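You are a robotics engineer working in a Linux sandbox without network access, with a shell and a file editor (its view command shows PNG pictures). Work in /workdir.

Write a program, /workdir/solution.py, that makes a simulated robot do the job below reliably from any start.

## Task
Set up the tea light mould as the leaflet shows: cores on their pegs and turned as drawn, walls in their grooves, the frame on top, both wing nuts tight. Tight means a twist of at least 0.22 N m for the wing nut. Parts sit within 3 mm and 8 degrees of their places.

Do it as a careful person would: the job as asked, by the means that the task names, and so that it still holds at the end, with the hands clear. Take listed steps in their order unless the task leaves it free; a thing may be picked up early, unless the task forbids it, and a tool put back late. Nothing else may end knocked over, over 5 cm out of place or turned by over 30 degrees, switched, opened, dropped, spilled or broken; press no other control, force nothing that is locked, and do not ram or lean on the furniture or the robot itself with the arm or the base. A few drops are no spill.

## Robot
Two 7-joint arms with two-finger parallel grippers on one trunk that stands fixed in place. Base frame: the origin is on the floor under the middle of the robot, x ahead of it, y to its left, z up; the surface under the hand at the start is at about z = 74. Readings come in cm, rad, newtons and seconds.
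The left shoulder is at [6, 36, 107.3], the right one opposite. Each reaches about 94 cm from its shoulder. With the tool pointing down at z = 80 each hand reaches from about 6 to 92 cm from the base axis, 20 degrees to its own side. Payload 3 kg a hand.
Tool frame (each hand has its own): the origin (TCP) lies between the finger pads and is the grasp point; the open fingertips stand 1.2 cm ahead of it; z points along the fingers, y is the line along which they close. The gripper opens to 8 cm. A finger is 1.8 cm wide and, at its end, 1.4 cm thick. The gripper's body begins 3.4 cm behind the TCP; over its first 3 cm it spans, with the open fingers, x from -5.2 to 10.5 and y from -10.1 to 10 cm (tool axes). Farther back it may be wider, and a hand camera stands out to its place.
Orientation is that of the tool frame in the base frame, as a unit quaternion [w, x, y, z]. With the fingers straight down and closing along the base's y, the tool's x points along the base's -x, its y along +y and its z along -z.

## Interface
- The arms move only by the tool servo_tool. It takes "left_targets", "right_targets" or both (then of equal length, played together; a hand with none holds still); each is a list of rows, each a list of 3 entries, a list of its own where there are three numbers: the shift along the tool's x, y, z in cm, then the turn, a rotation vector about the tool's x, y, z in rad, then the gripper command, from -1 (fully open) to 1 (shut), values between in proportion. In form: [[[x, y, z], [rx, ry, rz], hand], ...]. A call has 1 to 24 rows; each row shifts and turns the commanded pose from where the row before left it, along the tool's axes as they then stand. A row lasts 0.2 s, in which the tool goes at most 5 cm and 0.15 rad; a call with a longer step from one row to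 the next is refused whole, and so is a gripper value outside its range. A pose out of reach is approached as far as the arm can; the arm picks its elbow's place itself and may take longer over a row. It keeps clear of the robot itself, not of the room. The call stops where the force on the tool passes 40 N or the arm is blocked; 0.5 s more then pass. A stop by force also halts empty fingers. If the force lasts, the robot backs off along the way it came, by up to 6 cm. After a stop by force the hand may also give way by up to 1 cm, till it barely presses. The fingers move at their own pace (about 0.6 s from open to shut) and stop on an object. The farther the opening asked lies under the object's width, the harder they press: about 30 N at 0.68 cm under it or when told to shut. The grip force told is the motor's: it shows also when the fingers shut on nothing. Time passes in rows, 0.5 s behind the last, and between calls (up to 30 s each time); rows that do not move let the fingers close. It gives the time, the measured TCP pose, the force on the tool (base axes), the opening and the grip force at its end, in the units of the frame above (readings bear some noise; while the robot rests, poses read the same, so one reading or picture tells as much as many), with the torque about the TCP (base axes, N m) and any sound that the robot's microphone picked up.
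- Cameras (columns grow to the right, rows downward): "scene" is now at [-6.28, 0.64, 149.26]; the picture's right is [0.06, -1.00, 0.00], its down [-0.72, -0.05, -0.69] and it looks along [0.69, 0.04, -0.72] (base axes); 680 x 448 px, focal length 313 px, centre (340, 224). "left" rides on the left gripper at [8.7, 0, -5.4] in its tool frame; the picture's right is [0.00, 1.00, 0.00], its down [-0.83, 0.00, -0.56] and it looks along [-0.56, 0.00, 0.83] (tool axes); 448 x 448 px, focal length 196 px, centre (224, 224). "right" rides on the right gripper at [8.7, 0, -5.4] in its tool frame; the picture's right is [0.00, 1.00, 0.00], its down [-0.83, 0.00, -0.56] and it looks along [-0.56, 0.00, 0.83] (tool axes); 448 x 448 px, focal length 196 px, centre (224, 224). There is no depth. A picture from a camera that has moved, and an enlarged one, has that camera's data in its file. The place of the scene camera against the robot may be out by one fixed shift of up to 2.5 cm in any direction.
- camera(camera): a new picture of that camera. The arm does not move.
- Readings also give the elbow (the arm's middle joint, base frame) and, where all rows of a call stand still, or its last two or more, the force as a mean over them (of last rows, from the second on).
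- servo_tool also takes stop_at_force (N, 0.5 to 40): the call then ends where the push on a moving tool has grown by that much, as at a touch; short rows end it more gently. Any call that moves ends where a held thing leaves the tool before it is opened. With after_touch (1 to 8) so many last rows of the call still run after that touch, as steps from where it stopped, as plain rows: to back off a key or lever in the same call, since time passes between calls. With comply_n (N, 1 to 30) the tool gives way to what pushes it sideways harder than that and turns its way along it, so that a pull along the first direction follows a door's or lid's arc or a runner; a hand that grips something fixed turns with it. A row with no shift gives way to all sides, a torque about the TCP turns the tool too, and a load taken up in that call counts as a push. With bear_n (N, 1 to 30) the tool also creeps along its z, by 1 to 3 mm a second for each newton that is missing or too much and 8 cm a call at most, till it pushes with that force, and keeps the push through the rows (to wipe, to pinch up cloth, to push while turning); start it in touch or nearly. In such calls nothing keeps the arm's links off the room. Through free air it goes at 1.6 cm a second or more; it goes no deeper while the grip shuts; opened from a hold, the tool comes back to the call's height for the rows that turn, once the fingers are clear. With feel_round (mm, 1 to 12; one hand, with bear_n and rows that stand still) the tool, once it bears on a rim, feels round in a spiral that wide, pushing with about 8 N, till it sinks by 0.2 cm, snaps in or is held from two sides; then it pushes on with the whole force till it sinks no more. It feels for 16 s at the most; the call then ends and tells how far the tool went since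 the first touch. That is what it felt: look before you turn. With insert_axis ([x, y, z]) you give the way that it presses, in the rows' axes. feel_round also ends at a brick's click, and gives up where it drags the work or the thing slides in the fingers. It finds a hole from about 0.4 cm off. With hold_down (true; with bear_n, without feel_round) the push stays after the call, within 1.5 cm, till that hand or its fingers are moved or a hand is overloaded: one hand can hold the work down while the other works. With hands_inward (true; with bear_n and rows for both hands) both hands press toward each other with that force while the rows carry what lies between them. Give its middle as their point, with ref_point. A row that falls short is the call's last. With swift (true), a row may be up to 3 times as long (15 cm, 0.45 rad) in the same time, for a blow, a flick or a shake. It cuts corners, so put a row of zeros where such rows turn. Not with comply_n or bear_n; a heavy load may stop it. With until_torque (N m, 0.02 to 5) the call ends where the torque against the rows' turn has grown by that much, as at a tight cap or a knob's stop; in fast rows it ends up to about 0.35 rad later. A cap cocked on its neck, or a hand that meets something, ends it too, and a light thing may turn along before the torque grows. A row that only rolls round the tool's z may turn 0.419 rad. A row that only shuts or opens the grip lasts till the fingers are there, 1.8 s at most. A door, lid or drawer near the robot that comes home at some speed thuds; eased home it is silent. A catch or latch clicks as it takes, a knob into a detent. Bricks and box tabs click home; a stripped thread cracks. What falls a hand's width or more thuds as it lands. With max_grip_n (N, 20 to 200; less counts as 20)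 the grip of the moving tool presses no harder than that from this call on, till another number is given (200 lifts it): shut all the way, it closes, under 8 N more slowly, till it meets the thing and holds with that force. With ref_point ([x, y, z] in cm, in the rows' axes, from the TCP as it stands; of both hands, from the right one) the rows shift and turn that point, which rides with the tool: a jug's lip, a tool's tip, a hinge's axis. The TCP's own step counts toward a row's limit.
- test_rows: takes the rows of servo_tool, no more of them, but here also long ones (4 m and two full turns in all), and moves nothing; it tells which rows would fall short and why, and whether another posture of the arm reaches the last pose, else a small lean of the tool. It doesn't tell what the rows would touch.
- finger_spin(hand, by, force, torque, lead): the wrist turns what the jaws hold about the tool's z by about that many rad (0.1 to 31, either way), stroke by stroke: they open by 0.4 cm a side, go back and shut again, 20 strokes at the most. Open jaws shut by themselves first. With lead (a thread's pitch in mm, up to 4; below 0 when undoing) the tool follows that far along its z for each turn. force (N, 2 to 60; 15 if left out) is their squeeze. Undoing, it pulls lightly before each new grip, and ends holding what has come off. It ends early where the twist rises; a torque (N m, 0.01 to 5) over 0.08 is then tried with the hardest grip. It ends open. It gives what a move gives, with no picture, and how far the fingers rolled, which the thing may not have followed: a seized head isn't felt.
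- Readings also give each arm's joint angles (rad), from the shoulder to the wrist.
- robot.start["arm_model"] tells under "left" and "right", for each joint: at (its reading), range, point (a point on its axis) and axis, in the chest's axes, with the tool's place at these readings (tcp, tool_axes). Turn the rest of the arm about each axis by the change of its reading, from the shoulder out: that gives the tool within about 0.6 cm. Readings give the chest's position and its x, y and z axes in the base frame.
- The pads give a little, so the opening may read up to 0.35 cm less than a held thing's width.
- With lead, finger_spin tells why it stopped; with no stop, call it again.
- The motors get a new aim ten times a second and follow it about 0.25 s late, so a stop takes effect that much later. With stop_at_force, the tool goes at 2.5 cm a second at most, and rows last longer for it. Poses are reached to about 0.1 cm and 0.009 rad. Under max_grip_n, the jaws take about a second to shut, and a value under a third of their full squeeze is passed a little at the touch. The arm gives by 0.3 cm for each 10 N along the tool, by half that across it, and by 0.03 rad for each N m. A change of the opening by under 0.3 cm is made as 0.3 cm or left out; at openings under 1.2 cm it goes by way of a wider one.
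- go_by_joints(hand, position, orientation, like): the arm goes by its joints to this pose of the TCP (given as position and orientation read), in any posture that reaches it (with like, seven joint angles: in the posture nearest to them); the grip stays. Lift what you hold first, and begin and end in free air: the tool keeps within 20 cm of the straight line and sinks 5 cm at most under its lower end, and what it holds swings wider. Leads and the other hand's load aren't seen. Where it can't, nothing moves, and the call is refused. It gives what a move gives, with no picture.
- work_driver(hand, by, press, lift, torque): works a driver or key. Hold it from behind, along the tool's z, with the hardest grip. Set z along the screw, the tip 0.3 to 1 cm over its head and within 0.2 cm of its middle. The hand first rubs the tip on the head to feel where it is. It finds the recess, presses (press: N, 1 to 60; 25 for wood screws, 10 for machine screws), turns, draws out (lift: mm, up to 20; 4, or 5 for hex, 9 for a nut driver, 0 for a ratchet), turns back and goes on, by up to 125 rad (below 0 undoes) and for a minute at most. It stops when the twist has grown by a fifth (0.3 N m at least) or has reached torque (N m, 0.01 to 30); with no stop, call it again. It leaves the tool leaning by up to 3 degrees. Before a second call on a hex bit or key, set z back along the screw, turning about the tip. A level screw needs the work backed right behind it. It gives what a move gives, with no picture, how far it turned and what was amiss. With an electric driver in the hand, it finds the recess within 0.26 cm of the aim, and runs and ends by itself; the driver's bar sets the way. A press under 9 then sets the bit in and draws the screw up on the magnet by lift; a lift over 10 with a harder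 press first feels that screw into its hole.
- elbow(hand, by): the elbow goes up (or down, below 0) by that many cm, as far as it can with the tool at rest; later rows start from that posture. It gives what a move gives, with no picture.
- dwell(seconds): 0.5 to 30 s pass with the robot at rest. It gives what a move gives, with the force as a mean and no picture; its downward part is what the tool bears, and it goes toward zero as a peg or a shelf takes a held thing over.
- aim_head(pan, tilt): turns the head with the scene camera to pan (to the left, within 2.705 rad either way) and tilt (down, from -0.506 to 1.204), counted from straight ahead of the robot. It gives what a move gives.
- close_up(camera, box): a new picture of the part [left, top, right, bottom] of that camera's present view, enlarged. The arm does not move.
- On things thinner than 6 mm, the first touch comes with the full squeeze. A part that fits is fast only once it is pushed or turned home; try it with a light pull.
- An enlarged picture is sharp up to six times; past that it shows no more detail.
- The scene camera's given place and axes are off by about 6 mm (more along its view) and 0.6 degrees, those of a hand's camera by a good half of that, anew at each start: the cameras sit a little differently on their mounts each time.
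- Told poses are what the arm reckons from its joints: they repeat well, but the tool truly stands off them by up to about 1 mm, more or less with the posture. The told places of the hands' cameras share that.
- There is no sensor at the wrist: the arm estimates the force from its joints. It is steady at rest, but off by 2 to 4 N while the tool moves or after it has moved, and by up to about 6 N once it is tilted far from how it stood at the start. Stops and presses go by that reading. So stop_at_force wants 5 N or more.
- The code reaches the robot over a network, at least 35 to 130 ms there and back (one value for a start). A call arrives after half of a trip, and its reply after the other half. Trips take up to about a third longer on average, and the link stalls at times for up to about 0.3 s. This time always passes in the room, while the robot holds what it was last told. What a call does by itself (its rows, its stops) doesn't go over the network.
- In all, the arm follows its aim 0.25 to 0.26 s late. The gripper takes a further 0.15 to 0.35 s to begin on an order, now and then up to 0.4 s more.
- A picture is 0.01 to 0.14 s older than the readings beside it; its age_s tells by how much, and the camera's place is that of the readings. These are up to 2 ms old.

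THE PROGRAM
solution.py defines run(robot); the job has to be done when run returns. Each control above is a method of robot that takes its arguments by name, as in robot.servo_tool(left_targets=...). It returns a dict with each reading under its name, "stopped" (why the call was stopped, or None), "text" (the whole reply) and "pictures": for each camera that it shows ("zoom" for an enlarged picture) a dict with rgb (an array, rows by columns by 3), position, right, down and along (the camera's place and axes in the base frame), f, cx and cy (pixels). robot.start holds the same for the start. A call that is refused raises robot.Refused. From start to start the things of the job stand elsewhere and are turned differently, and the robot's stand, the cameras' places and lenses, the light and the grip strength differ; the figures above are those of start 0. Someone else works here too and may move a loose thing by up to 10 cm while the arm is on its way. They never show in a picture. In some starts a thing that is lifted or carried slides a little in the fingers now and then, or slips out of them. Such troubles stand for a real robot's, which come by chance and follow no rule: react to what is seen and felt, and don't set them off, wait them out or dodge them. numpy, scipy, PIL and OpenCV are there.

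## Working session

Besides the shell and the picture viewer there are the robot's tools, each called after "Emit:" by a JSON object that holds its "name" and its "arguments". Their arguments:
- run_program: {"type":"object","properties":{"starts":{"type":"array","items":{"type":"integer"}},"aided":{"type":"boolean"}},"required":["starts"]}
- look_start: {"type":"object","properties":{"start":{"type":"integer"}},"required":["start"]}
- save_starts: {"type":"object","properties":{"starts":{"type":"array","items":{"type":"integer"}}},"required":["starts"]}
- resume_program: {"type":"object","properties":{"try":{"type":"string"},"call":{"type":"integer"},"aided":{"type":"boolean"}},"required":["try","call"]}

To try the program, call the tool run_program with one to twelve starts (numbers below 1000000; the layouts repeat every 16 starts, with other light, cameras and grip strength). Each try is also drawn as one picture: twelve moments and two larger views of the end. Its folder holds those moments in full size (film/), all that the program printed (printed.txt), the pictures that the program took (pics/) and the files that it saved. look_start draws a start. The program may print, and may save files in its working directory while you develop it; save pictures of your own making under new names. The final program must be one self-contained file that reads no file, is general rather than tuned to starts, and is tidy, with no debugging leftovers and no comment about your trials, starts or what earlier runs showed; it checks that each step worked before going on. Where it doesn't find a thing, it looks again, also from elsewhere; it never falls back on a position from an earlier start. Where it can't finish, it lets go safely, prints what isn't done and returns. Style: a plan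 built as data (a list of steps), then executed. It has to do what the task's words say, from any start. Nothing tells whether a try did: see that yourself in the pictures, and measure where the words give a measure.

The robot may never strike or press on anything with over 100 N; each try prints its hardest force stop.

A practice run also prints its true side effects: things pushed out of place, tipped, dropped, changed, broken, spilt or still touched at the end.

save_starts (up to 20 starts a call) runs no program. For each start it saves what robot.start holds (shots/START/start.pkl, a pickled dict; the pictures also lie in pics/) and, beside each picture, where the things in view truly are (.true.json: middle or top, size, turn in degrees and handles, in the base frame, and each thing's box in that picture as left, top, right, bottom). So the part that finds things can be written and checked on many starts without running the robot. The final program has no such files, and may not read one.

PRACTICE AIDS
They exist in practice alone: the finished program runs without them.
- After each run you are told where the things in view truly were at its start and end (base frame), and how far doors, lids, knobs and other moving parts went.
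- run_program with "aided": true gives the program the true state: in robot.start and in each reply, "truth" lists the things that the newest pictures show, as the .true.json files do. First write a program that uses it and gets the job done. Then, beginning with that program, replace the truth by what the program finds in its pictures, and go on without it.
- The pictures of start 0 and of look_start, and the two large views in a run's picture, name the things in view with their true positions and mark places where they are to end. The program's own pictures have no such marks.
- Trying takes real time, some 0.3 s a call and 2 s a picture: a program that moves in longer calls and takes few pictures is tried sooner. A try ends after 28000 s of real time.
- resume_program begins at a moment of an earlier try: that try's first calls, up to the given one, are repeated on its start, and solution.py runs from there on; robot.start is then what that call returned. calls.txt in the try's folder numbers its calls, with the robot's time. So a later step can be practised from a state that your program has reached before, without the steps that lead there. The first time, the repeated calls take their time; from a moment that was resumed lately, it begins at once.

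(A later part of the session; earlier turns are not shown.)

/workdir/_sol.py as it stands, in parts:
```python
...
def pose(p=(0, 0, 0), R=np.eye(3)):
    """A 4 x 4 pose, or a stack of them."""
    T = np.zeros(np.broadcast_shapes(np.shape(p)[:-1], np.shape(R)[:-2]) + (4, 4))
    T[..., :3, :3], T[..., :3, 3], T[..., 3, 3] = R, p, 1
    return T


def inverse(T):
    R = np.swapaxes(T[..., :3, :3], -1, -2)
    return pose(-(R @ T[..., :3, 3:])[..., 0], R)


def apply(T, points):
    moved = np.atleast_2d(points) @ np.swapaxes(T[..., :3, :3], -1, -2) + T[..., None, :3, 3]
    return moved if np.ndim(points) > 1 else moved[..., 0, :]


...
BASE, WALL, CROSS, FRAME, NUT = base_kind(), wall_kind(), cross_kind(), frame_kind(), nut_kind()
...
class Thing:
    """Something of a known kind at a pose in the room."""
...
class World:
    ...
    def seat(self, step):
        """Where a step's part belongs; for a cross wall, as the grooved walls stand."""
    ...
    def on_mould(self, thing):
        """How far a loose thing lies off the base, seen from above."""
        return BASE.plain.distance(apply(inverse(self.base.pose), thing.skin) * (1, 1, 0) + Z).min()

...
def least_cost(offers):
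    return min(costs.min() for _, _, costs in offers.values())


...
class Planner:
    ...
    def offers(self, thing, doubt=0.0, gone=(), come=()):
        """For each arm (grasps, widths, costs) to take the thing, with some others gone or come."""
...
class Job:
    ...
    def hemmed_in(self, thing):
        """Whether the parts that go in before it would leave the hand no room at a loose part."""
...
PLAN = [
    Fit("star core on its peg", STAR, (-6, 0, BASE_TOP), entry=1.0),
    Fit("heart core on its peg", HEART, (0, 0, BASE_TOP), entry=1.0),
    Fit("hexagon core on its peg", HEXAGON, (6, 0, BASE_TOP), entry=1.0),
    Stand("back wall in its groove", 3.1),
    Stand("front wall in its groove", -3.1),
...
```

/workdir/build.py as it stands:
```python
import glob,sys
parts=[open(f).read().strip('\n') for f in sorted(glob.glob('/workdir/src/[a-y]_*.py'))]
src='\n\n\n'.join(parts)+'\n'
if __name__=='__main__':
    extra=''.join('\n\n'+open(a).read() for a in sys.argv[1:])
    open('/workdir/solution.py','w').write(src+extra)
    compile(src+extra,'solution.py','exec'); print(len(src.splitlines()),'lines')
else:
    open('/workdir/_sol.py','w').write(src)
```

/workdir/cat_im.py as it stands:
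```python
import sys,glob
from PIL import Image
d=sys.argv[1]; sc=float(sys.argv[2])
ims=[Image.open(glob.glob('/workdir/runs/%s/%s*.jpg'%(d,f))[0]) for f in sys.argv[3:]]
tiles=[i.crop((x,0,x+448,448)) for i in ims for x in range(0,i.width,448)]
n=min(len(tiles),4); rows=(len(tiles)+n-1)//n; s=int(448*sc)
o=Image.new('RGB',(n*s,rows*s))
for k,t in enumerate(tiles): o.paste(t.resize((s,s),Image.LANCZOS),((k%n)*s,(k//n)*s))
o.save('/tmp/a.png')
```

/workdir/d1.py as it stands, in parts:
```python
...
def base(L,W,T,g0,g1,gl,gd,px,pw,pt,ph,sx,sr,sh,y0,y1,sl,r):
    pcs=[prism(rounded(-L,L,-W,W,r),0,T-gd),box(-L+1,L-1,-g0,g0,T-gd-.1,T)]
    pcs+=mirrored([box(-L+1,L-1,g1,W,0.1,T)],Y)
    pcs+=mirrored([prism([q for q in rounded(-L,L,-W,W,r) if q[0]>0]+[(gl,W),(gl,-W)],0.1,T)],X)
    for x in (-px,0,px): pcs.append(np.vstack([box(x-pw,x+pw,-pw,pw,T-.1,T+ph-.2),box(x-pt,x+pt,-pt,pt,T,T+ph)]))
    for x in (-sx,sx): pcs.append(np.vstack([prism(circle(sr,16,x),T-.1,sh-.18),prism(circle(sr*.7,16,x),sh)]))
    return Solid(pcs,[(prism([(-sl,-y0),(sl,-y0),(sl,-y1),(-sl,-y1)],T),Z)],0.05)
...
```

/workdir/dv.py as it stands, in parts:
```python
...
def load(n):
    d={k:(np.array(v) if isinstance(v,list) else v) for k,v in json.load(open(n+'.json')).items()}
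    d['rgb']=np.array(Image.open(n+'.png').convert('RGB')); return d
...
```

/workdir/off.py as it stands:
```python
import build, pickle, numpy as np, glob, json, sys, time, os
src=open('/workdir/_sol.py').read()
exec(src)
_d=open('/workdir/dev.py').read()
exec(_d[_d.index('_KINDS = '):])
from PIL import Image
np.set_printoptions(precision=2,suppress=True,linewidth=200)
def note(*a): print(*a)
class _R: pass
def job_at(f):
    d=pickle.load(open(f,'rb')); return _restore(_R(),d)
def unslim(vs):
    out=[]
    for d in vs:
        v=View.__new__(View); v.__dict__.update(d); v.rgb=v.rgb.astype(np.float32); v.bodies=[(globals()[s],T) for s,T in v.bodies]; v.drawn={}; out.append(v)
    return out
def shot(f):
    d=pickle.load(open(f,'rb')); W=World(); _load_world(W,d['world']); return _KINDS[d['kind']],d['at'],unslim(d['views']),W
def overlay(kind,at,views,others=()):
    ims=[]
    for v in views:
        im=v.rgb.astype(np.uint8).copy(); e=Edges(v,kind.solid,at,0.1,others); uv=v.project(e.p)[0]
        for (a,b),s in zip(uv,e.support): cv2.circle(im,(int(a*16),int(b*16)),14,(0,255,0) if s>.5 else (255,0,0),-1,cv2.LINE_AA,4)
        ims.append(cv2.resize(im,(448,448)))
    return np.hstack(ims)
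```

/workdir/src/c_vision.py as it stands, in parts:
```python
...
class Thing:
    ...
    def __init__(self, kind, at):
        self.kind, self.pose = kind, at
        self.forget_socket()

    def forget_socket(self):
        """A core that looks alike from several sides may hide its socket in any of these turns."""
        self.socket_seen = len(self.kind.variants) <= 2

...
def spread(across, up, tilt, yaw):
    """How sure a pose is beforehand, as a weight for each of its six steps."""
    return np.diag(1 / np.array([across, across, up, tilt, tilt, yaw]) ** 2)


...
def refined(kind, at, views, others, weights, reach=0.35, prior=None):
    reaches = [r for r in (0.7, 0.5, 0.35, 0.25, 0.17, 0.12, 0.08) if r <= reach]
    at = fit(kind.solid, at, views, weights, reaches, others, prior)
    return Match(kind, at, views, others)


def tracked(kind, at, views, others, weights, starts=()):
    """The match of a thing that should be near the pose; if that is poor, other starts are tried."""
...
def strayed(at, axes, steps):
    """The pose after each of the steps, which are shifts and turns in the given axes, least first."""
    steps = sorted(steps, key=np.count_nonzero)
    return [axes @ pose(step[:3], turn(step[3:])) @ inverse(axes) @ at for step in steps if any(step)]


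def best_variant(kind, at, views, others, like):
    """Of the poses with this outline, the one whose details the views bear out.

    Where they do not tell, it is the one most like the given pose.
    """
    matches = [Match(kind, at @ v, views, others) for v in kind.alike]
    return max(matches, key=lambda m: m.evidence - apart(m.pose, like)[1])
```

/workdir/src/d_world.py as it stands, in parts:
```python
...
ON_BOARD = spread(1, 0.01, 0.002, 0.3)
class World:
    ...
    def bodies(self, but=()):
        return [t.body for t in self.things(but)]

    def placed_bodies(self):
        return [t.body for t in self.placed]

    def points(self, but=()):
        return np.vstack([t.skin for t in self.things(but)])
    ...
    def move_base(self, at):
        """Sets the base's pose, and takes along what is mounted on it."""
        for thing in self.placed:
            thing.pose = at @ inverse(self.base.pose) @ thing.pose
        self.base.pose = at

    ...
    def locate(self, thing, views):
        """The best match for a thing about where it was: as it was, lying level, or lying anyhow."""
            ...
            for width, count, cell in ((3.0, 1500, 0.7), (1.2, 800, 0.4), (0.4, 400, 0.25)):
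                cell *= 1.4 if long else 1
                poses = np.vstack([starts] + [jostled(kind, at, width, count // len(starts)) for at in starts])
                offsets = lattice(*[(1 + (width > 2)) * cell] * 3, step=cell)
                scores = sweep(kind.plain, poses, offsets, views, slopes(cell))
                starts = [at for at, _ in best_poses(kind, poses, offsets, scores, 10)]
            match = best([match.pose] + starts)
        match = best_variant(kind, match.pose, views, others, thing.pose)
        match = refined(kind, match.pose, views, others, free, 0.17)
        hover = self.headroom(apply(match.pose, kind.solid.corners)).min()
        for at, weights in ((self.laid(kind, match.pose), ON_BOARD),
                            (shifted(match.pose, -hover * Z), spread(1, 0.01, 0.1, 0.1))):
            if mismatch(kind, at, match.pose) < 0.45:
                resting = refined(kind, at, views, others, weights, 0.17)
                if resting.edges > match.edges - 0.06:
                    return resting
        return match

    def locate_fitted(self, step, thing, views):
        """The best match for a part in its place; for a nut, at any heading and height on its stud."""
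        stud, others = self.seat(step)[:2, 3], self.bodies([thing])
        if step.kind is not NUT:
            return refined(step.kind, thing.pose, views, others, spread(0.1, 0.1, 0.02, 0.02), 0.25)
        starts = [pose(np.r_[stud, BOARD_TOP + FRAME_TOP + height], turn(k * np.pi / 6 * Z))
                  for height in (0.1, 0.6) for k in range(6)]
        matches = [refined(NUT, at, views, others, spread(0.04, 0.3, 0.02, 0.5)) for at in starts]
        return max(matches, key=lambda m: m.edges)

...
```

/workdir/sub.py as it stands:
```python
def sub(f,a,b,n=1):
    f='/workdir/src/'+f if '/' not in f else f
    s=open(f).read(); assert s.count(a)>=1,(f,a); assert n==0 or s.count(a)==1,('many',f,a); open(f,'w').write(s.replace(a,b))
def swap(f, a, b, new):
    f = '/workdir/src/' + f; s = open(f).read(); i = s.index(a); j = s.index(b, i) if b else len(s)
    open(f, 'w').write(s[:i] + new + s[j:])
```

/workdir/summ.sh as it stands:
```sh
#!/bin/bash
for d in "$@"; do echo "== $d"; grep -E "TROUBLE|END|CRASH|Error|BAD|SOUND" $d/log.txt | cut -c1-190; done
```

```bash
cd /workdir && for d in runs/034_*; do echo "== $d"; awk '/STEP/{s=$3" "$4} /insert/{ if (s ~ /^(back|front) wall/) print s, $0} /check (back|front)/{print}' $d/log.txt | cut -c1-120 | head -7; done
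```

```text
== runs/034_start16
== runs/034_start18
back wall  632 insert 0 0 left 0.37 [-0.4, -1.2, -0.1]
back wall  644 insert 0 0.1 left 0.14 [-1.5, -0.7, 0.1]
 652   check back wall in i e0.84 [-0.   -0.3   0.25] 0.60 BAD o039_fit_grooved.jpg
 657   check back wall in i e0.88 [-0.06 -0.34  0.27] 0.67 BAD o040_fit_grooved.jpg
back wall  798 insert 0 0 left -0.00 [-2.7, -2.7, 9.3]
 809   check back wall in i e0.91 [ 0.03 -0.01 -0.04] 0.06  
front wall  880 insert 0 0 left -0.05 [-1.6, 1.3, 4.5]
== runs/034_start19
back wall  777 insert 0 0 left -0.13 [2.1, -0.6, 0.7]
 784   check back wall in i e0.88 [-0.03 -0.02  0.02] 0.07  
front wall  845 insert 0 0 left 0.18 [-0.3, 0.7, -0.4]
 865   check back wall in i e0.90 [-0.01  0.05 -0.01] 0.06  
 865   check front wall in  e0.60 [-0.01  0.15  0.04] 0.17  
 931   check back wall in i e0.87 [-0.01  0.02  0.01] 0.04  
 931   check front wall in  e0.90 [0.   0.12 0.25] 0.52 BAD o062_fit_grooved.jpg
== runs/034_start20
back wall  757 insert 0 0 left -0.01 [-3.7, 0.9, 10.2]
 766   check back wall in i e0.92 [ 0.02 -0.01  0.07] 0.10  
front wall  824 insert 0 0 left -0.07 [-1.8, 1.9, 1.3]
 840   check back wall in i e0.89 [ 0.01 -0.05 -0.  ] 0.07  
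 841   check front wall in  e0.87 [-0.03  0.01  0.  ] 0.06  
 911   check back wall in i e0.89 [ 0.03 -0.02 -0.  ] 0.10  
 911   check front wall in  e0.92 [-0.01 -0.01 -0.03] 0.10  
== runs/034_start21
back wall  741 insert 0 0 left 0.00 [-0.8, -0.6, 1.6]
 751   check back wall in i e0.87 [-0.01  0.03 -0.02] 0.05  
front wall  804 insert 0 0 left -0.07 [1.0, -0.3, 0.7]
 813   check back wall in i e0.87 [-0.    0.05 -0.01] 0.06  
 814   check front wall in  e0.90 [0.   0.03 0.02] 0.05  
 890   check back wall in i e0.89 [-0.01  0.01  0.01] 0.06  
 890   check front wall in  e0.88 [-0.02 -0.06  0.01] 0.07  
== runs/034_start22
back wall  664 insert 0 0 left 0.12 [0.0, 0.5, 1.2]
 682   check back wall in i e0.87 [-0.01 -0.26  0.25] 0.58 BAD o041_fit_grooved.jpg
 691   check back wall in i e0.80 [ 0.08 -0.22 -0.04] 0.43 BAD o042_fit_grooved.jpg
back wall  929 insert 0 0 left -0.08 [0.0, -2.7, 0.6]
 946   check back wall in i e0.88 [ 0.06  0.05 -0.11] 0.16  
front wall  990 insert 0 0 left -0.02 [0.4, 0.7, 0.8]
1004   check back wall in i e0.88 [ 0.02  0.05 -0.03] 0.07  
== runs/034_start23
back wall  661 insert 0 0 left -0.01 [-1.1, -0.4, 10.0]
 671   check back wall in i e0.91 [-0.01  0.01  0.05] 0.07  
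front wall  733 insert 0 0 left -0.11 [-1.0, -0.8, 1.3]
 751   check back wall in i e0.91 [ 0.02 -0.06 -0.02] 0.08  
 751   check front wall in  e0.89 [-0.03 -0.01 -0.01] 0.05  
 814   check back wall in i e0.91 [ 0.01 -0.02 -0.03] 0.07  
 814   check front wall in  e0.92 [-0.02  0.02 -0.03] 0.06  
== runs/034_start24
back wall  591 insert 0 0 left 0.35 [-2.0, 1.0, -0.9]
back wall  602 insert 0 0.1 left 0.09 [-0.6, 0.0, -1.7]
 610   check back wall in i e0.54 [ 0.04 -0.09  0.01] 0.14  o039_fit_grooved.jpg
front wall  647 insert 0 0 left -0.03 [0.7, 4.1, 5.7]
 659   check back wall in i e0.77 [-0.05 -0.17  0.13] 0.47 BAD o048_fit_grooved.jpg
 666   check back wall in i e0.88 [-0.   -0.32  0.25] 0.66 BAD o049_fit_grooved.jpg
 766   check front wall in  e0.88 [-0.    0.04 -0.03] 0.06  
== runs/034_start25
back wall  651 insert 0 0 left -0.07 [1.5, 2.3, 3.8]
 660   check back wall in i e0.89 [ 0.01 -0.02  0.02] 0.07  
front wall  705 insert 0 0 left -0.08 [-0.5, -2.5, 4.6]
 717   check back wall in i e0.88 [ 0.04  0.03 -0.02] 0.08  
 717   check front wall in  e0.88 [ 0.02 -0.    0.  ] 0.05  
 783   check back wall in i e0.81 [0.   0.   0.06] 0.17  
 784   check front wall in  e0.82 [-0.02 -0.02  0.01] 0.14  
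== runs/034_start26
back wall  657 insert 0 0 left 0.21 [-0.5, -0.5, -1.0]
 665   check back wall in i e0.91 [-0.08  0.24  0.25] 0.57 BAD o041_fit_grooved.jpg
 672   check back wall in i e0.89 [-0.07  0.23  0.27] 0.54 BAD o042_fit_grooved.jpg
back wall  795 TROUBLE a move of the right arm ended early: stopped in row 2 (right hand): the force on the tool changed
back wall 1151 TROUBLE the mould base is not where it was @ bring shift insert sight track_base call 455
back wall 1325 insert 0 0 left 1.04 [-1.6, -1.7, -1.3]
back wall 1341 insert 0 0.1 left 1.14 [-0.7, 1.1, -0.5]
== runs/034_start28
back wall  697 insert 0 0 left -0.07 [-0.1, 0.2, 5.3]
 715   check back wall in i e0.90 [ 0.05  0.01 -0.05] 0.10  
front wall  766 insert 0 0 left 0.18 [0.7, 0.8, 1.0]
 781   check back wall in i e0.90 [ 0.06  0.04 -0.05] 0.11  
 781   check front wall in  e0.86 [-0.01  0.18  0.22] 0.54 BAD o049_fit_grooved.jpg
 789   check front wall in  e0.84 [0.04 0.23 0.2 ] 0.51 BAD o050_fit_grooved.jpg
 883   check back wall in i e0.83 [-0.04 -0.05  0.11] 0.16  
== runs/034_start29
back wall  682 insert 0 0 left -0.18 [-2.2, 1.5, 2.4]
 692   check back wall in i e0.89 [ 0.03 -0.01  0.05] 0.10  
front wall  748 insert 0 0 left -0.13 [0.8, 2.7, 4.3]
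 762   check back wall in i e0.89 [ 0.03 -0.04 -0.01] 0.07  
 762   check front wall in  e0.90 [ 0.04 -0.05  0.  ] 0.07  
 824   check back wall in i e0.92 [ 0.01  0.05 -0.02] 0.07  
 824   check front wall in  e0.91 [-0.01  0.03 -0.01] 0.05  
```

```bash
cd /workdir && cat t_w.py t_w2.py; python3 -c "
from PIL import Image
im=Image.open('start0/pics/000_scene.png'); print(im.size)"; ls runs/034_start26 | head -20; ls runs/034_start26 | wc -l
```

```text
exec(open("off.py").read())
for f in sorted(glob.glob('runs/034_*/o*_fit_grooved.pkl')):
    k,at,views,W=shot(f)
    th=min([t for t in W.placed if t.kind is WALL],key=lambda t:np.abs(t.pose-at).sum())
    m=refined(WALL,at,views,W.bodies([th]),spread(0.5,0.5,0.1,0.05),0.35)
    L=inverse(W.base.pose)@m.pose
    z=0 if L[2,2]>0 else 4.5
    e=apply(L,np.array([(-10.5,0,z),(10.5,0,z)])); e=e[np.argsort(e[:,0])]; sg=np.sign(e[0,1])
    e=e-[(-10.5,3.1*sg,1.1),(10.5,3.1*sg,1.1)]
    print(f[9:32],'back' if sg>0 else 'front','e%.2f'%m.edges,e[0],e[1],'lean %.1f'%np.degrees(L[1,2]*np.sign(L[2,2])))
exec(open("off.py").read())
def ends(W,m):
    L=inverse(W.base.pose)@m.pose
    z=0 if L[2,2]>0 else 4.5
    e=apply(L,np.array([(-10.5,0,z),(10.5,0,z)])); e=e[np.argsort(e[:,0])]; sg=np.sign(e[0,1])
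    e=e-[(-10.5,3.1*sg,1.1),(10.5,3.1*sg,1.1)]
    return 'back' if sg>0 else 'front','e%.2f'%m.edges,e[0],e[1],'lean %.1f'%np.degrees(L[1,2]*np.sign(L[2,2]))
for f in ['o062','o067','o069','o075']:
    k,at,views,W=shot(glob.glob('runs/034_start28/%s*.pkl'%f)[0])
    W.move_base(tracked(BASE,at,views,W.bodies([W.base]),ON_BOARD).pose)
    for th in [t for t in W.placed if t.kind is WALL]:
        o=W.bodies([th]); w=spread(0.3,0.3,0.05,0.02)
        print(f,'as known',*ends(W,Match(WALL,th.pose,views,o)))
        m=tracked(WALL,th.pose,views,o,w,strayed(th.pose,th.pose@pose(2.25*Z),itertools.product((0,.35,-.35),[0],(0,0.25,-.25),[0],(0,.024,-.024),[0])))
        print(f,'   refit',*ends(W,m))
(680, 448)
cal_left_44.pkl
cal_right_71.pkl
calls.txt
cp110.pkl
cp148.pkl
cp186.pkl
cp238.pkl
cp306.pkl
cp361.pkl
cp399.pkl
cp429.pkl
cp486.pkl
cp574.pkl
cp650.pkl
cp71.pkl
cp739.pkl
cp770.pkl
cp830.pkl
cp912.pkl
film
309
```

```bash
cd /workdir && grep -nE "STEP|TROUBLE|wing|STOP" runs/034_start20/log.txt | cut -c1-200 | awk 'NR<4 || NR>22' | head -50; grep -n "parts" runs/034_start20/log.txt | cut -c1-260 | sed -n '1,3p;$p'
```

```text
1: 133 parts star(69.4,-29.2) hear(76.4,16.1) hexa(41.7,-6.9) cros(59.0,-17.0) cros(55.4,34.0) cros(80.0,-14.8) cros(68.5,18.3) clam(48.6,8.6) groo(47.0,-27.3) groo(67.3,27.6) wing(63.5,-14.3) wing(68
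4: 331 parts star(69.1,-29.5) hear(76.5,16.1) hexa(41.6,-7.4) cros(68.8,18.4) cros(58.9,-17.4) cros(55.0,33.9) cros(80.3,-15.1) clam(48.5,8.0) groo(46.9,-27.7) groo(67.3,27.5) wing(68.4,9.7) wing(63.2
5: 331 STEP star core on its peg cp 73
182:1192     o093_loc_wing e0.68 c0.71 [ 51.72 -12.88  75.55] moved [-0.36  0.03  0.  ] up [ 0.26 -0.97  0.  ] off level 0.00
183:1199   move wing nut left cost 17.1 w3.68 tilt 40>29 [50.71 32.05 75.07] grasp [ 0.22 -0.82  1.48]
184:1209     o094_tr_wing e0.66 c0.75 [ 0.07  0.15 -0.  ] [ 0.  -0.   0.2]
186:1216     o095_tr_wing e0.74 c0.81 [-0.    0.08 -0.28] [ 5.1 -0.3  1.2]
187:1218   move wing nut left cost 7.2 w3.60 tilt 40>29 [50.63 32.07 75.01] grasp [ 0.3  -1.05  1.5 ]
191:1236     o096_tr_wing e0.80 c0.67 [0.19 0.03 0.03] [-0.4 -5.2 -0.3]
192:1242 STEP first wing nut on its stud cp 596
193:1249     o097_loc_wing e0.75 c0.50 [50.76 32.02 75.81] moved [ 0.42 -0.03 -0.02] up [ 0. -0.  1.] off level 0.02
194:1251   move wing nut left cost 0.1 w3.72 tilt 0>0 home grasp [0.  0.  1.7]
195:1255     o098_tr_wing e0.86 c0.44 [ 0.04 -0.11  0.  ] [0.  0.  0.1]
197:1261     o099_tr_wing e0.89 c0.59 [-0.   -0.14  0.03] [0.5 2.  0. ]
198:1261   move wing nut left cost 0.2 w3.66 tilt 0>2 home grasp [0.14 0.06 1.67]
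199:1264     o100_tr_wing e0.90 c0.55 [ 0.05 -0.03 -0.04] [-0.2 -0.2  0.1]
201:1275     o102_tr_wing e0.90 c0.57 [-0.01  0.04 -0.  ] [0.  0.1 0. ]
205:1304   check first wing nut e0.79 [ 0.01  0.03 -0.19] 1.10  
206:1304 STEP second wing nut on its stud cp 633
207:1314     o105_loc_wing e0.75 c0.67 [68.23  9.75 75.56] moved [-0.14  0.08  0.11] up [ 0.  1. -0.] off level 0.01
208:1321 TROUBLE the wing nut cannot be taken as it lies @ bring shift nudge call 639
209:1353 parts wing(68.2,9.8)
211:1368   check first wing nut e0.78 [ 0.02  0.01 -0.14] 1.10  
212:1368 STEP second wing nut on its stud cp 662
213:1380     o108_loc_wing e0.75 c0.63 [68.28  9.55 75.55] moved [ 0.05 -0.2  -0.01] up [0. 1. 0.] off level 0.00
214:1387 TROUBLE the wing nut cannot be taken as it lies @ bring shift nudge call 669
215:1422 parts wing(68.3,9.5)
217:1433   check first wing nut e0.76 [ 0.02  0.   -0.18] 1.04  
218:1433 STEP second wing nut on its stud cp 693
219:1452     o111_loc_wing e0.64 c0.67 [68.24  9.76 75.54] moved [-0.04  0.21 -0.  ] up [ 0.  1. -0.] off level 0.01
220:1462 TROUBLE the wing nut cannot be taken as it lies @ bring shift nudge call 704
221:1497 parts wing(68.2,9.8)
223:1510   check first wing nut e0.79 [ 0.01  0.   -0.19] 1.10  
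224:1510 STEP second wing nut on its stud cp 728
225:1522     o114_loc_wing e0.81 c0.62 [68.25  9.55 75.54] moved [ 0.01 -0.21 -0.  ] up [-0.  1. -0.] off level 0.01
226:1532 TROUBLE the wing nut cannot be taken as it lies @ bring shift nudge call 735
227:1563 parts wing(68.2,9.6)
229:1577   check first wing nut e0.79 [ 0.01 -0.01 -0.19] 1.08  
230:1577 STEP second wing nut on its stud cp 759
231:1589     o117_loc_wing e0.80 c0.91 [68.33  9.61 75.12] moved [ 0.09  0.06 -0.42] up [0.15 0.98 0.12] off level 0.78
232:1595 TROUBLE the wing nut cannot be taken as it lies @ bring shift nudge call 767
233:1619 parts wing(68.3,9.6)
235:1637   check first wing nut e0.79 [-0.02  0.   -0.18] 1.10  
236:1637 STEP second wing nut on its stud cp 788
237:1657     o120_loc_wing e0.68 c0.76 [68.25  9.72 75.55] moved [-0.09  0.1   0.43] up [ 0.  1. -0.] off level 0.00
238:1666 TROUBLE the wing nut cannot be taken as it lies @ bring shift nudge call 800
239:1704 parts wing(68.2,9.7)
241:1715   check first wing nut e0.80 [-0.01 -0.01 -0.13] 1.09  
242:1715 STEP second wing nut on its stud cp 824
243:1721     o123_loc_wing e0.80 c0.67 [68.26  9.56 75.54] moved [ 0.02 -0.16 -0.01] up [ 0.  1. -0.] off level 0.01
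1: 133 parts star(69.4,-29.2) hear(76.4,16.1) hexa(41.7,-6.9) cros(59.0,-17.0) cros(55.4,34.0) cros(80.0,-14.8) cros(68.5,18.3) clam(48.6,8.6) groo(47.0,-27.3) groo(67.3,27.6) wing(63.5,-14.3) wing(68.5,10.1)
4: 331 parts star(69.1,-29.5) hear(76.5,16.1) hexa(41.6,-7.4) cros(68.8,18.4) cros(58.9,-17.4) cros(55.0,33.9) cros(80.3,-15.1) clam(48.5,8.0) groo(46.9,-27.7) groo(67.3,27.5) wing(68.4,9.7) wing(63.2,-14.7)
209:1353 parts wing(68.2,9.8)
275:2069 parts wing(68.3,9.8)
```

```bash
cd /workdir && cat > t_n.py <<'E'
exec(open("off.py").read())
j=job_at('runs/034_start20/cp71.pkl' if os.path.exists('runs/034_start20/cp71.pkl') else 'runs/034_start20/cp73.pkl'); W=j.world; P=j.planner
for t in W.loose:
    if t.kind is NUT:
        print(t.middle, 'on', W.on_mould(t), 'hem', j.hemmed_in(t), 'now', least_cost(P.offers(t)), apply(inverse(W.base.pose), t.middle), t.pose[2,:3])
        come=[Thing(s.kind, W.seat(s)) for s in PLAN[:10]]
        print(' later', least_cost(P.offers(t, gone=W.loose, come=come)))
j=job_at('runs/034_start20/cp662.pkl'); W=j.world; P=j.planner
t=W.loose[0]; print(t.middle, apply(inverse(W.base.pose), t.middle), (inverse(W.base.pose)@t.pose)[:3,:3], least_cost(P.offers(t)))
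E
python3 t_n.py; python3 cat_im.py 034_start20 1 o108
```

```text
[68.37  9.67 75.45] on 1.5413116757282408 hem False now inf [-0.96  8.19  0.65] [-0.  1. -0.]
 later inf
[ 63.24 -14.69  75.5 ] on 8.656980497529645 hem True now 8.874258643762872 [23.21  2.23  0.65] [ 0.26 -0.97 -0.  ]
 later inf
[68.23  9.75 75.56] [-0.86  8.01  0.73] [[-0.83 -0.    0.55]
 [ 0.55 -0.    0.83]
 [ 0.    1.    0.  ]] inf
```

View /tmp/a.png

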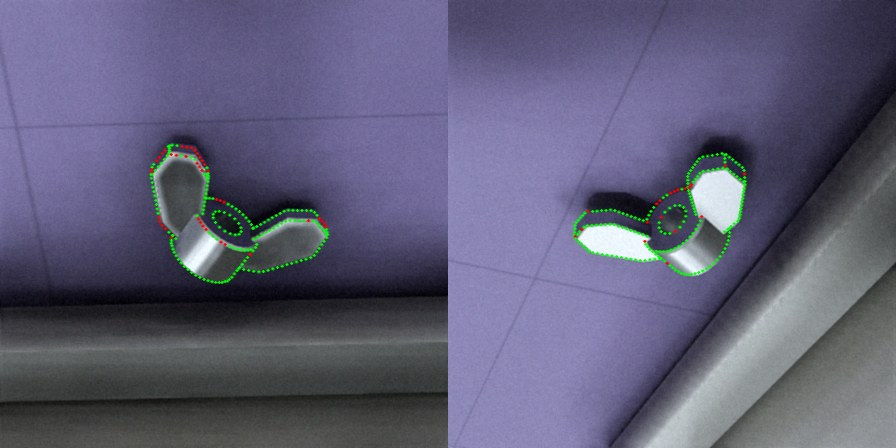

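```bash
cd /workdir && python3 - <<'E'
import pickle,glob
d=pickle.load(open(sorted(glob.glob('runs/034_start28/o*_survey.pkl'))[-1],'rb'))
print(d['truth'][-1][:2])
E
grep -nE "" runs/034_start28/log.txt | awk -F: '$1>=108 && $1<=150' | cut -c1-170
```

```text
[{'name': 'mould base', 'centre': [51.6, 10.8, 78.8], 'size': [27.0, 10.8, 8.0], 'yaw': -86.0, 'tilt': 0, 'foot_top_z': [74.8, 82.8]}, {'name': 'star core', 'centre': [51.4, 16.8, 77.7], 'size': [3.3, 3.2, 2.7], 'yaw': -86.0, 'tilt': 0, 'foot_top_z': [76.4, 79.1]}]
108: 966 insert 0 0 left -0.00 [3.1, 2.2, 1.2]
109: 983     o062_tr_mould e0.81 c0.87 [0.02 0.01 0.  ] [-0.  -0.   0.3]
110: 984   check back wall in i e0.88 [0.03 0.04 0.05] 0.13  
111: 984   check front wall in  e0.64 [-0.04  0.05  0.05] 0.10  
112: 984 STEP second cross wall in its grooves cp 397
113: 999     o063_loc_cross e0.69 c0.92 [62.21  2.66 76.79] moved [ 0.33 -0.08 -0.46] up [-0. -0.  1.] off level 0.01
114:1002   move cross wall left cost 3.8 w1.00 tilt 0>0 home grasp [0.  0.  3.4]
115:1006     o064_tr_cross e0.91 c0.94 [-0.08  0.12 -0.  ] [-0.   0.   0.3]
116:1009   gap 0.91 37.0 [1.0, 0.3, 0.2]
117:1012     o065_tr_cross e0.90 c0.92 [0.06 0.01 0.01] [-0.3  1.1 -0.3]
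118:1012   move cross wall left cost 3.7 w0.91 tilt 0>1 home grasp [-0.05  0.06  3.39]
119:1016     o066_tr_cross e0.90 c0.92 [-0.03  0.02 -0.05] [-0.1  0.1  0. ]
120:1017     o067_tr_mould e0.90 c0.95 [-0.11 -0.06 -0.  ] [-0.  -0.  -0.4]
121:1020     o068_tr_cross e0.90 c0.93 [ 0.03 -0.03 -0.02] [0.1 0.2 0. ]
122:1023     o069_tr_mould e0.83 c0.88 [-0.   -0.03  0.  ] [ 0.  -0.   0.1]
123:1027 insert 0 0 left 4.24 [0.4, -0.2, 0.0]
124:1030     o070_tr_cross e0.90 c0.92 [0.01 0.03 0.01] [ 0.1 -0.1 -0.1]
125:1030     o071_tr_mould e0.85 c0.87 [-0.02  0.01  0.  ] [ 0. -0. -0.]
126:1034 insert 0.1 0 left 4.26 [0.4, 0.3, 0.8]
127:1037     o072_tr_cross e0.89 c0.93 [-0.01  0.01  0.02] [ 0.2  0.  -0. ]
128:1038     o073_tr_mould e0.84 c0.81 [ 0.04 -0.01  0.  ] [ 0.  -0.   0.1]
129:1041 insert -0.1 0 left 4.27 [1.8, 0.0, -0.1]
130:1044     o074_tr_cross e0.84 c0.93 [0.01 0.01 0.01] [ 0.2  0.2 -0.1]
131:1045     o075_tr_mould e0.85 c0.91 [-0.01  0.05 -0.  ] [ 0. -0. -0.]
132:1057 insert 0 0.2 left 1.17 [0.9, 0.8, 1.9]
133:1072     o076_tr_mould e0.83 c0.97 [ 0.04 -0.02 -0.  ] [-0.  0.  0.]
134:1072   check back wall in i e0.50 [-0.05  0.05  0.08] 0.25  o077_fit_grooved.jpg
135:1072   check front wall in  e0.72 [ 0.02  0.03 -0.08] 0.10  
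136:1072   check second cross w e0.83 [-0.03  0.15 -0.1 ] 0.22  
137:1072 STEP third cross wall in its grooves cp 451
138:1084     o078_loc_cross e0.84 c0.87 [67.51 10.17 76.67] moved [ 0.23  0.04 -0.19] up [ 0.01 -0.01  1.  ] off level 0.15
139:1090   move cross wall left cost 3.9 w1.00 tilt 1>0 home grasp [0.  0.  3.4]
140:1093     o079_tr_cross e0.87 c0.95 [-0.06  0.04  0.  ] [-0.  -0.1  0. ]
141:1096   gap 0.99 37.0 [1.8, 0.2, 0.0]
142:1099     o080_tr_cross e0.91 c0.94 [-0.01  0.01  0.15] [ 0.1 -0.2 -0.3]
143:1099   move cross wall left cost 3.6 w0.99 tilt 1>0 home grasp [-0.02  0.    3.25]
144:1107     o081_tr_cross e0.90 c0.93 [ 0.02  0.09 -0.02] [-0.1  0.1 -0.1]
145:1108     o082_tr_mould e0.89 c0.97 [0.   0.07 0.  ] [-0. -0. -0.]
146:1112     o083_tr_cross e0.88 c0.93 [ 0.02  0.01 -0.03] [ 0.1 -0.8  0.1]
147:1113     o084_tr_mould e0.85 c0.92 [ 0.02  0.02 -0.  ] [-0. -0. -0.]
148:1118 insert 0 0 left 4.20 [0.3, 0.7, 4.2]
149:1122     o085_tr_cross e0.85 c0.93 [-0.1  -0.02 -0.  ] [-0.   0.4 -0. ]
150:1122     o086_tr_mould e0.85 c0.92 [-0.02 -0.01 -0.  ] [ 0. -0.  0.]
```

```bash
cd /workdir && for d in runs/034_*; do awk '/STEP/{s=$3" "$4} /insert/{ if (s ~ /cross/) printf "%s,%s:%s ", $3,$4,$6} END{print ""}' $d/log.txt | sed 's/0,0://g'; done; echo; for d in runs/034_*; do awk '/STEP/{s=$3" "$4} /insert/{ if (s ~ /core|frame|wing/) printf "%s[%s,%s:%s] ", substr(s,1,2),substr($3,1,4),substr($4,1,4),$6} /feel/{printf "F "} END{print ""}' $d/log.txt | sed 's/0,0://g'; done; ./summ.sh runs/034_* | grep TROUBLE | sed 's/^ *[0-9]* //; s/call [0-9]*//' | sort | uniq -c | sort -rn | cut -c1-150
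```

```text
1.16 1.17 1.16 1.14 
1.15 1.19 1.20 1.20 the,cross:slipped 1.16 
1.19 1.21 1.19 1.20 
1.22 1.17 1.24 1.20 
1.24 1.21 1.25 1.30 
1.17 1.17 1.21 1.17 
1.18 1.15 1.26 1.18 
1.20 1.22 1.21 1.26 

4.24 0.1,0:4.26 -0.1,0:4.27 0,0.2:1.17 4.20 0.1,0:4.25 -0.1,0:4.28 0,0.2:1.14 
1.19 1.20 1.18 1.19 


st[0.80] F he[-0.05] he[-0.03] fr[0.00] fi[-0.13] se[-0.16] 
st[-0.04] he[0.75] F he[-0.09] fr[-0.03] fi[-0.08] se[-0.22] 
st[0.00] he[0.77] F F he[0.00] fr[0.51] fi[-0.19] 
st[-0.00] he[-0.05] he[0.02] fr[-0.05] fi[0.59] F se[0.70] F 
st[-0.04] he[0.80] F he[0.01] fr[-0.09] fi[-0.22] se[-0.21] 
st[0.03] he[-0.08] he[0.01] fr[-0.03] fi[-0.20] se[-0.13] 
st[-0.03] he[-0.06] he[-0.03] fr[-0.01] fi[-0.15] se[-0.09] 
st[-0.01] he[-0.05] he[-0.04] fr[-0.03] fi[-0.13] se[-0.12] 
st[0.86] F he[-0.00] he[-0.02] 
st[0.86] F F he[-0.03] he[0.78] F 
st[0.06] he[-0.03] he[0.02] fr[0.46] fi[-0.13] se[-0.13] 
     13 TROUBLE the wing nut cannot be taken as it lies @ bring shift nudge 
     12 TROUBLE the grooved wall cannot be taken as it lies @ bring shift nudge 
     11 TROUBLE the socket of the star core cannot be made out @ bring shift read_socket 
      9 TROUBLE the grooved wall is not in its place @ catch_up inspect 
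      4 TROUBLE the mould base is not where it was @ bring shift insert sight track_base 
      4 TROUBLE the grooved wall is not where it was @ bring examine 
      2 TROUBLE the wing nut slipped out of the fingers @ bring shift set_down travel cross go follow stretch check_load 
      2 TROUBLE the star core slipped out of the fingers @ bring shift read_socket travel cross go follow stretch check_load 
      1 TROUBLE the wing nut sits askew in the fingers @ bring shift gauge 
      1 TROUBLE the wing nut is not where it was @ bring examine 
      1 TROUBLE the wing nut is not where it was @ bring clear_away examine 
      1 TROUBLE the star core slipped out of the fingers @ catch_up free_hands set_down travel cross go follow stretch check_load 
      1 TROUBLE the mould base is not where it was @ catch_up inspect track_base 
      1 TROUBLE the hexagon core slipped out of the fingers @ bring shift pick lift go follow stretch check_load 
      1 TROUBLE the grooved wall does not go into its place @ bring shift insert 
      1 TROUBLE the cross wall slipped out of the fingers @ bring shift insert travel cross go follow stretch check_load 
      1 TROUBLE a move of the right arm ended early: stopped in row 2 (right hand): the force on the tool changed by as much as was asked; the command
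      1 TROUBLE a move of the left arm ended early: stopped in row 2 (left hand): the force on the tool changed by as much as was asked; the commanded
```

```bash
cd /workdir && grep -nE "" runs/034_start28/log.txt | awk -F: '$1>=84 && $1<=108' | cut -c1-170; python3 - <<'E'
import pickle,glob
d=pickle.load(open(sorted(glob.glob('runs/034_start28/o*_survey.pkl'))[-1],'rb'))
print([t for t in d['truth'][-1] if 'groov' in t['name']])
E
python3 cat_im.py 034_start28 1 o062 o067
```

```text
84: 758     o046_tr_grooved e0.89 c0.96 [0.01 0.04 0.05] [0.2 0.1 0. ]
85: 759     o047_tr_mould e0.87 c0.88 [ 0.02 -0.1   0.  ] [0. 0. 0.]
86: 766 insert 0 0 left 0.18 [0.7, 0.8, 1.0]
87: 781     o048_tr_mould e0.80 c0.94 [-0.06 -0.01 -0.  ] [ 0. -0. -0.]
88: 781   check back wall in i e0.90 [ 0.06  0.04 -0.05] 0.11  
89: 781   check front wall in  e0.86 [-0.01  0.18  0.22] 0.54 BAD o049_fit_grooved.jpg
90: 789   check front wall in  e0.84 [0.04 0.23 0.2 ] 0.51 BAD o050_fit_grooved.jpg
91: 789 TROUBLE the grooved wall is not in its place @ catch_up inspect call 321
92: 857 parts cros(67.3,10.1) cros(61.0,37.0) cros(61.9,2.7) cros(61.0,51.8) clam(39.8,10.2) groo(51.1,7.4) wing(63.3,-15.9) wing(34.9,36.5)
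93: 882     o052_tr_mould e0.65 c0.82 [-0.03  0.18  0.  ] [-0.   0.   0.6]
94: 883   check back wall in i e0.83 [-0.04 -0.05  0.11] 0.16  
95: 883 STEP front wall in its groove cp 342
96: 896     o053_loc_grooved e0.59 c0.88 [48.37 10.78 78.62] moved [-2.73  3.36  3.19] up [-0.03  0.16  0.99] off level 2.02
97: 908     o054_loc_grooved e0.70 c0.86 [48.48 10.58 78.56] moved [ 0.11 -0.2  -0.06] up [0.02 0.08 1.  ] off level 1.81
98: 927     o055_loc_grooved e0.59 c0.79 [48.4  10.72 78.53] moved [-0.08  0.14 -0.03] up [0.02 0.1  0.99] off level 1.83
99: 928   move grooved wall left cost 5.9 w1.20 tilt 15>15 home grasp [0.68 0.   4.79]
100: 937     o056_tr_grooved e0.68 c0.97 [-0.02 -0.02 -0.  ] [-0.   0.  -0.2]
101: 940   gap 1.18 37.4 [1.2, 1.4, 1.2]
102: 944     o057_tr_grooved e0.79 c0.94 [-0.07 -0.03  0.1 ] [-3.2 -0.8 -0.1]
103: 944   move grooved wall left cost 1.8 w1.18 tilt 15>12 home grasp [ 0.57 -0.11  4.74]
104: 955     o058_tr_grooved e0.73 c0.96 [-0.09  0.16 -0.65] [-1.6 -0.9  0.5]
105: 955     o059_tr_mould e0.89 c0.91 [-0.12 -0.17 -0.  ] [-0.   0.  -0.7]
106: 959     o060_tr_grooved e0.76 c0.95 [0.02 0.05 0.12] [-2.1 -0.   0.1]
107: 960     o061_tr_mould e0.91 c0.96 [0.02 0.02 0.  ] [ 0.  -0.   0.1]
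108: 966 insert 0 0 left -0.00 [3.1, 2.2, 1.2]
[{'name': 'grooved wall', 'centre': [48.5, 10.6, 78.1], 'size': [21.0, 1.2, 4.5], 'yaw': 94.0, 'tilt': 0, 'foot_top_z': [75.9, 80.4]}, {'name': 'grooved wall', 'centre': [57.7, 11.2, 76.6], 'size': [21.0, 1.2, 4.5], 'yaw': 94.0, 'tilt': 126, 'foot_top_z': [74.8, 78.4]}]
```

View /tmp/a.png

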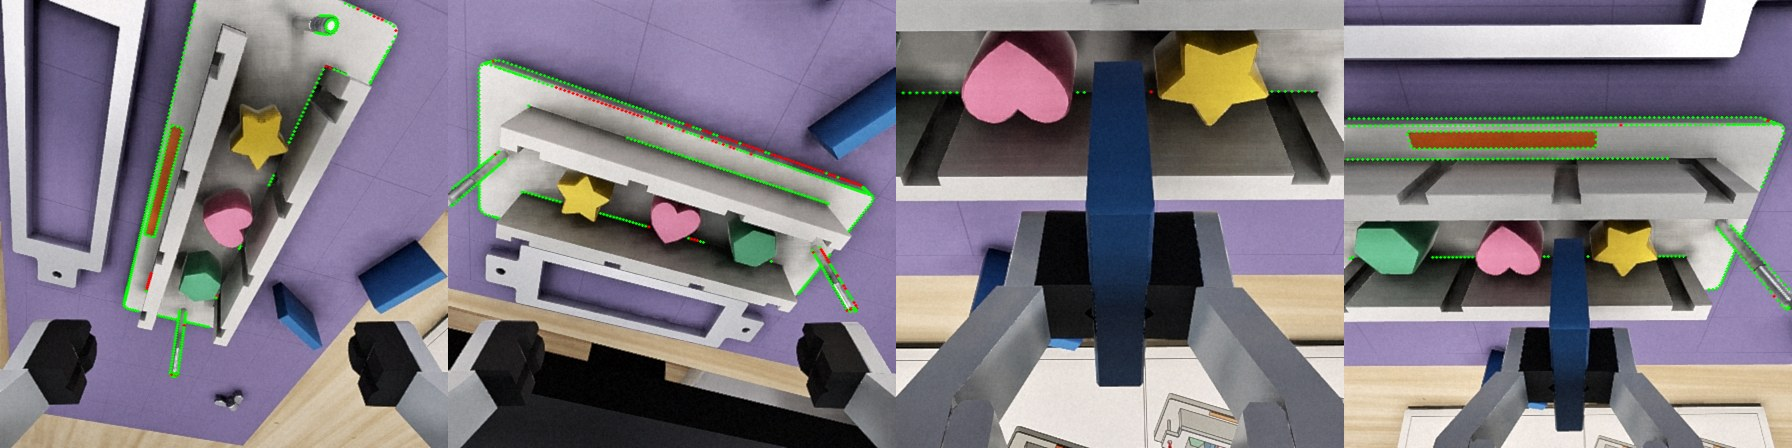

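```bash
cd /workdir && grep -n "STOP" runs/034_*/log.txt | grep -v -E "torque|sank|felt" | cut -c1-260; grep -n -B8 -A3 "STOP servo_tool stopped in row.*40 N" runs/034_start20/log.txt | cut -c1-220 | head -40
```

```text
runs/034_start16/log.txt:11: 376   STOP servo_tool stopped in row 17 (left hand): the held thing left the tool; the commanded pose is now the [51.9  -1.36 87.01] [ 0.3   0.45  0.24  2.12  1.26  0.78 -0.01] [25.39, 27.99, 132.3] [1.3, -1.2, -2.4]
runs/034_start16/log.txt:61:1826   STOP servo_tool stopped in row 17 (right hand): the held thing left the tool; the commanded pose is now th [57.56 -8.21 82.64] [ 1.14  0.61 -0.65  2.05  0.6   0.67  0.1 ] [20.29, -16.59, 129.3] [-0.5, 0.8, 0.8]
runs/034_start19/log.txt:11: 382   STOP servo_tool stopped in row 19 (left hand): the held thing left the tool; the commanded pose is now the [53.83  1.18 86.96] [-0.24  0.58  0.76  2.14  0.91  0.58  0.7 ] [29.1, 35.91, 130.4] [-1.0, -0.1, -0.1]
runs/034_start19/log.txt:243:1675   STOP servo_tool stopped in row 7 (left hand): the held thing left the tool; the commanded pose is now the  [58.11 17.23 88.17] [ 0.3   0.3   0.04  2.21 -0.03  0.63 -0.18] [22.39, 30.51, 135.0] [-1.8, 1.1, -0.9]
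runs/034_start20/log.txt:49: 613   STOP servo_tool stopped in row 5 (left hand): the force on the tool passed its limit at 40 N (the readings [60.86  8.73 78.51] [ 0.27  0.65  0.19  1.95 -0.18  0.57 -2.52] [30.29, 27.81, 127.52] [-0.4, -0.5, 0.6]
runs/034_start21/log.txt:40: 540   STOP servo_tool stopped in row 2 (right hand): the held thing left the tool; the commanded pose is now the [ 69.07 -38.12  82.35] [-0.04  0.6   0.01  1.9  -0.01  0.64 -0.47] [30.6, -36.91, 128.79] [0.0, 0.2, 0.2]
runs/034_start23/log.txt:177:1168   STOP servo_tool stopped in row 20 (left hand): the held thing left the tool; the commanded pose is now the [46.29 13.38 82.14] [ 0.06  0.31  0.38  2.44  0.35  0.55 -1.95] [22.69, 31.89, 135.1] [0.7, -0.5, 0.3]
runs/034_start25/log.txt:177:1055   STOP servo_tool stopped in row 12 (left hand): the held thing left the tool; the commanded pose is now the [49.3  35.63 84.15] [-0.21  0.26  0.06  2.41  0.68  0.89 -1.56] [21.69, 38.91, 135.8] [-0.7, -1.0, -0.5]
41- 592     o022_tr_heart e0.79 c0.93 [-0.04 -0.    0.06] [ 0.7 -1.3  0.2]
42- 592   move heart core left cost 0.2 w3.30 tilt 0>2 home grasp [0.01 0.56 2.03]
43- 596     o023_tr_heart e0.79 c0.94 [-0.04 -0.04 -0.11] [ 0.1  0.1 -0. ]
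44- 596     o024_tr_mould e0.87 c0.81 [0.01 0.15 0.  ] [0.  0.  0.8]
45- 601     o025_tr_heart e0.76 c0.93 [-0.05  0.03 -0.04] [-0.   0.2  0.3]
46- 601     o026_tr_mould e0.89 c0.72 [-0.01  0.04 -0.  ] [-0.   0.   0.1]
47- 606 insert 0 0 left 0.77 [1.8, 1.5, -0.2]
48- 608 feel {} [-0.03 -0.04  0.74] [-1.6, 3.2, 8.6] 379.1
49: 613   STOP servo_tool stopped in row 5 (left hand): the force on the tool passed its limit at 40 N (the readings [60.86  8.73 78.51] [ 0.27  0.65  0.19  1.95 -0.18  0.57 -2.52] [30.29, 27.81, 127.52] [-0.4, -0.5, 0.6
50- 613 feel {'feel_round': 3} [ 0.01  0.11 -0.09] [-0.4, -0.5, 0.6] 381.4
51- 621     o027_tr_mould e0.87 c0.88 [ 0.09  0.01 -0.  ] [ 0.1  0.1 -0.1]
52- 621   check heart core on  e0.83 [ 0.01  0.02 -0.01] 0.06  
```

```bash
cd /workdir
python3 - <<'E'
from sub import sub, swap
sub('c_vision.py', '''        self.kind, self.pose = kind, at
        self.forget_socket()
''', '''        self.kind, self.pose, self.examined = kind, at, False
        self.forget_socket()
''')
sub('c_vision.py', '''def best_variant(kind, at, views, others, like):''', '''def polished(kind, match, views, others, weights):
    """A long wall has so many like edges that a fair match may be askew, or the wrong way round."""
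    for _ in range(3 * (kind is WALL)):
        if match.edges < 0.84:
            steps = [way * step for step in np.diag((0.35, 0.3, 0.3, 0.12, 0.025, 0.025)) for way in (1, -1)]
            starts = [match.pose] + strayed(match.pose, match.pose @ pose(kind.pivot), steps)
            best = max((refined(kind, at @ side, views, others, weights, 0.25) for at in starts
                        for side in kind.variants), key=lambda m: m.edges)
            if best.edges < match.edges + 0.02:
                break
            match = best
    return match


def best_variant(kind, at, views, others, like):''')
sub('d_world.py', '''    def placed_bodies(self):
        return [t.body for t in self.placed]

''', '')
sub('d_world.py', '''        match = refined(kind, match.pose, views, others, free, 0.17)
''', '''        match = polished(kind, refined(kind, match.pose, views, others, free, 0.17), views, others, free)
''')
sub('d_world.py', '''            return refined(step.kind, thing.pose, views, others, spread(0.1, 0.1, 0.02, 0.02), 0.25)
''', '''            weights = spread(0.2, 0.2, 0.03, 0.02)
            return polished(step.kind, tracked(step.kind, thing.pose, views, others, weights), views, others, weights)
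''')
E
cat > t_p.py <<'E'
exec(open("off.py").read())
def ends(W,m):
    L=inverse(W.base.pose)@m.pose
    z=0 if L[2,2]>0 else 4.5
    e=apply(L,np.array([(-10.5,0,z),(10.5,0,z)])); e=e[np.argsort(e[:,0])]; sg=np.sign(e[0,1])
    e=e-[(-10.5,3.1*sg,1.1),(10.5,3.1*sg,1.1)]
    return 'back' if sg>0 else 'front','e%.2f'%m.edges,e[0],e[1],'lean %.1f'%np.degrees(L[1,2]*np.sign(L[2,2])), 'in' if L[1,1]*sg<0 else 'OUT'
for f in ['o053','o054','o055']:
    k,at,views,W=shot(glob.glob('runs/034_start28/%s*.pkl'%f)[0])
    th=min([t for t in W.loose if t.kind is WALL],key=lambda t:np.abs(t.pose-at).sum())
    t0=time.time(); print(f,*ends(W,W.locate(th,views)),'%.1fs'%(time.time()-t0))
for run,f in [('034_start28','o062'),('034_start28','o076'),('034_start24','o039'),('034_start22','o042'),('034_start26','o041')]:
    k,at,views,W=shot(glob.glob('runs/%s/%s*.pkl'%(run,f))[0])
    if k is BASE: W.move_base(tracked(BASE,at,views,W.bodies([W.base]),ON_BOARD).pose)
    for th in [t for t in W.placed if t.kind is WALL]:
        t0=time.time(); print(run,f,*ends(W,W.locate_fitted(PLAN[3],th,views)),'%.1fs'%(time.time()-t0))
E
python3 t_p.py
```

```text
o053 front e0.71 [3.19 0.1  1.41] [3.19 0.13 0.97] lean 1.7 in 5.1s
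o054 front e0.86 [-0.19  0.08  0.59] [-0.19  0.06  0.08] lean -0.5 in 2.1s
o055 front e0.85 [-0.18  0.02  0.48] [-0.18  0.05 -0.01] lean -0.6 in 3.6s
034_start28 o062 back e0.88 [-0.05  0.03 -0.  ] [-0.05  0.02  0.11] lean 0.0 in 0.2s
034_start28 o062 front e0.88 [-0.06 -0.11  0.  ] [-0.06 -0.07  0.08] lean 0.9 OUT 1.6s
034_start28 o076 back e0.61 [ 0.11 -0.1   0.73] [ 0.11 -0.12  0.82] lean -3.3 in 3.3s
034_start28 o076 front e0.88 [-0.02  0.03 -0.09] [-0.02  0.05 -0.09] lean -0.3 OUT 1.6s
034_start24 o039 back e0.89 [ 0.45 -0.01  0.  ] [ 0.45 -0.01  0.5 ] lean 0.1 in 0.1s
034_start22 o042 back e0.81 [ 0.28  0.16 -0.35] [0.27 0.15 0.2 ] lean -1.5 in 1.6s
034_start26 o041 back e0.92 [ 0.32 -0.05  0.04] [ 0.31 -0.04  0.49] lean 0.3 in 0.1s
```

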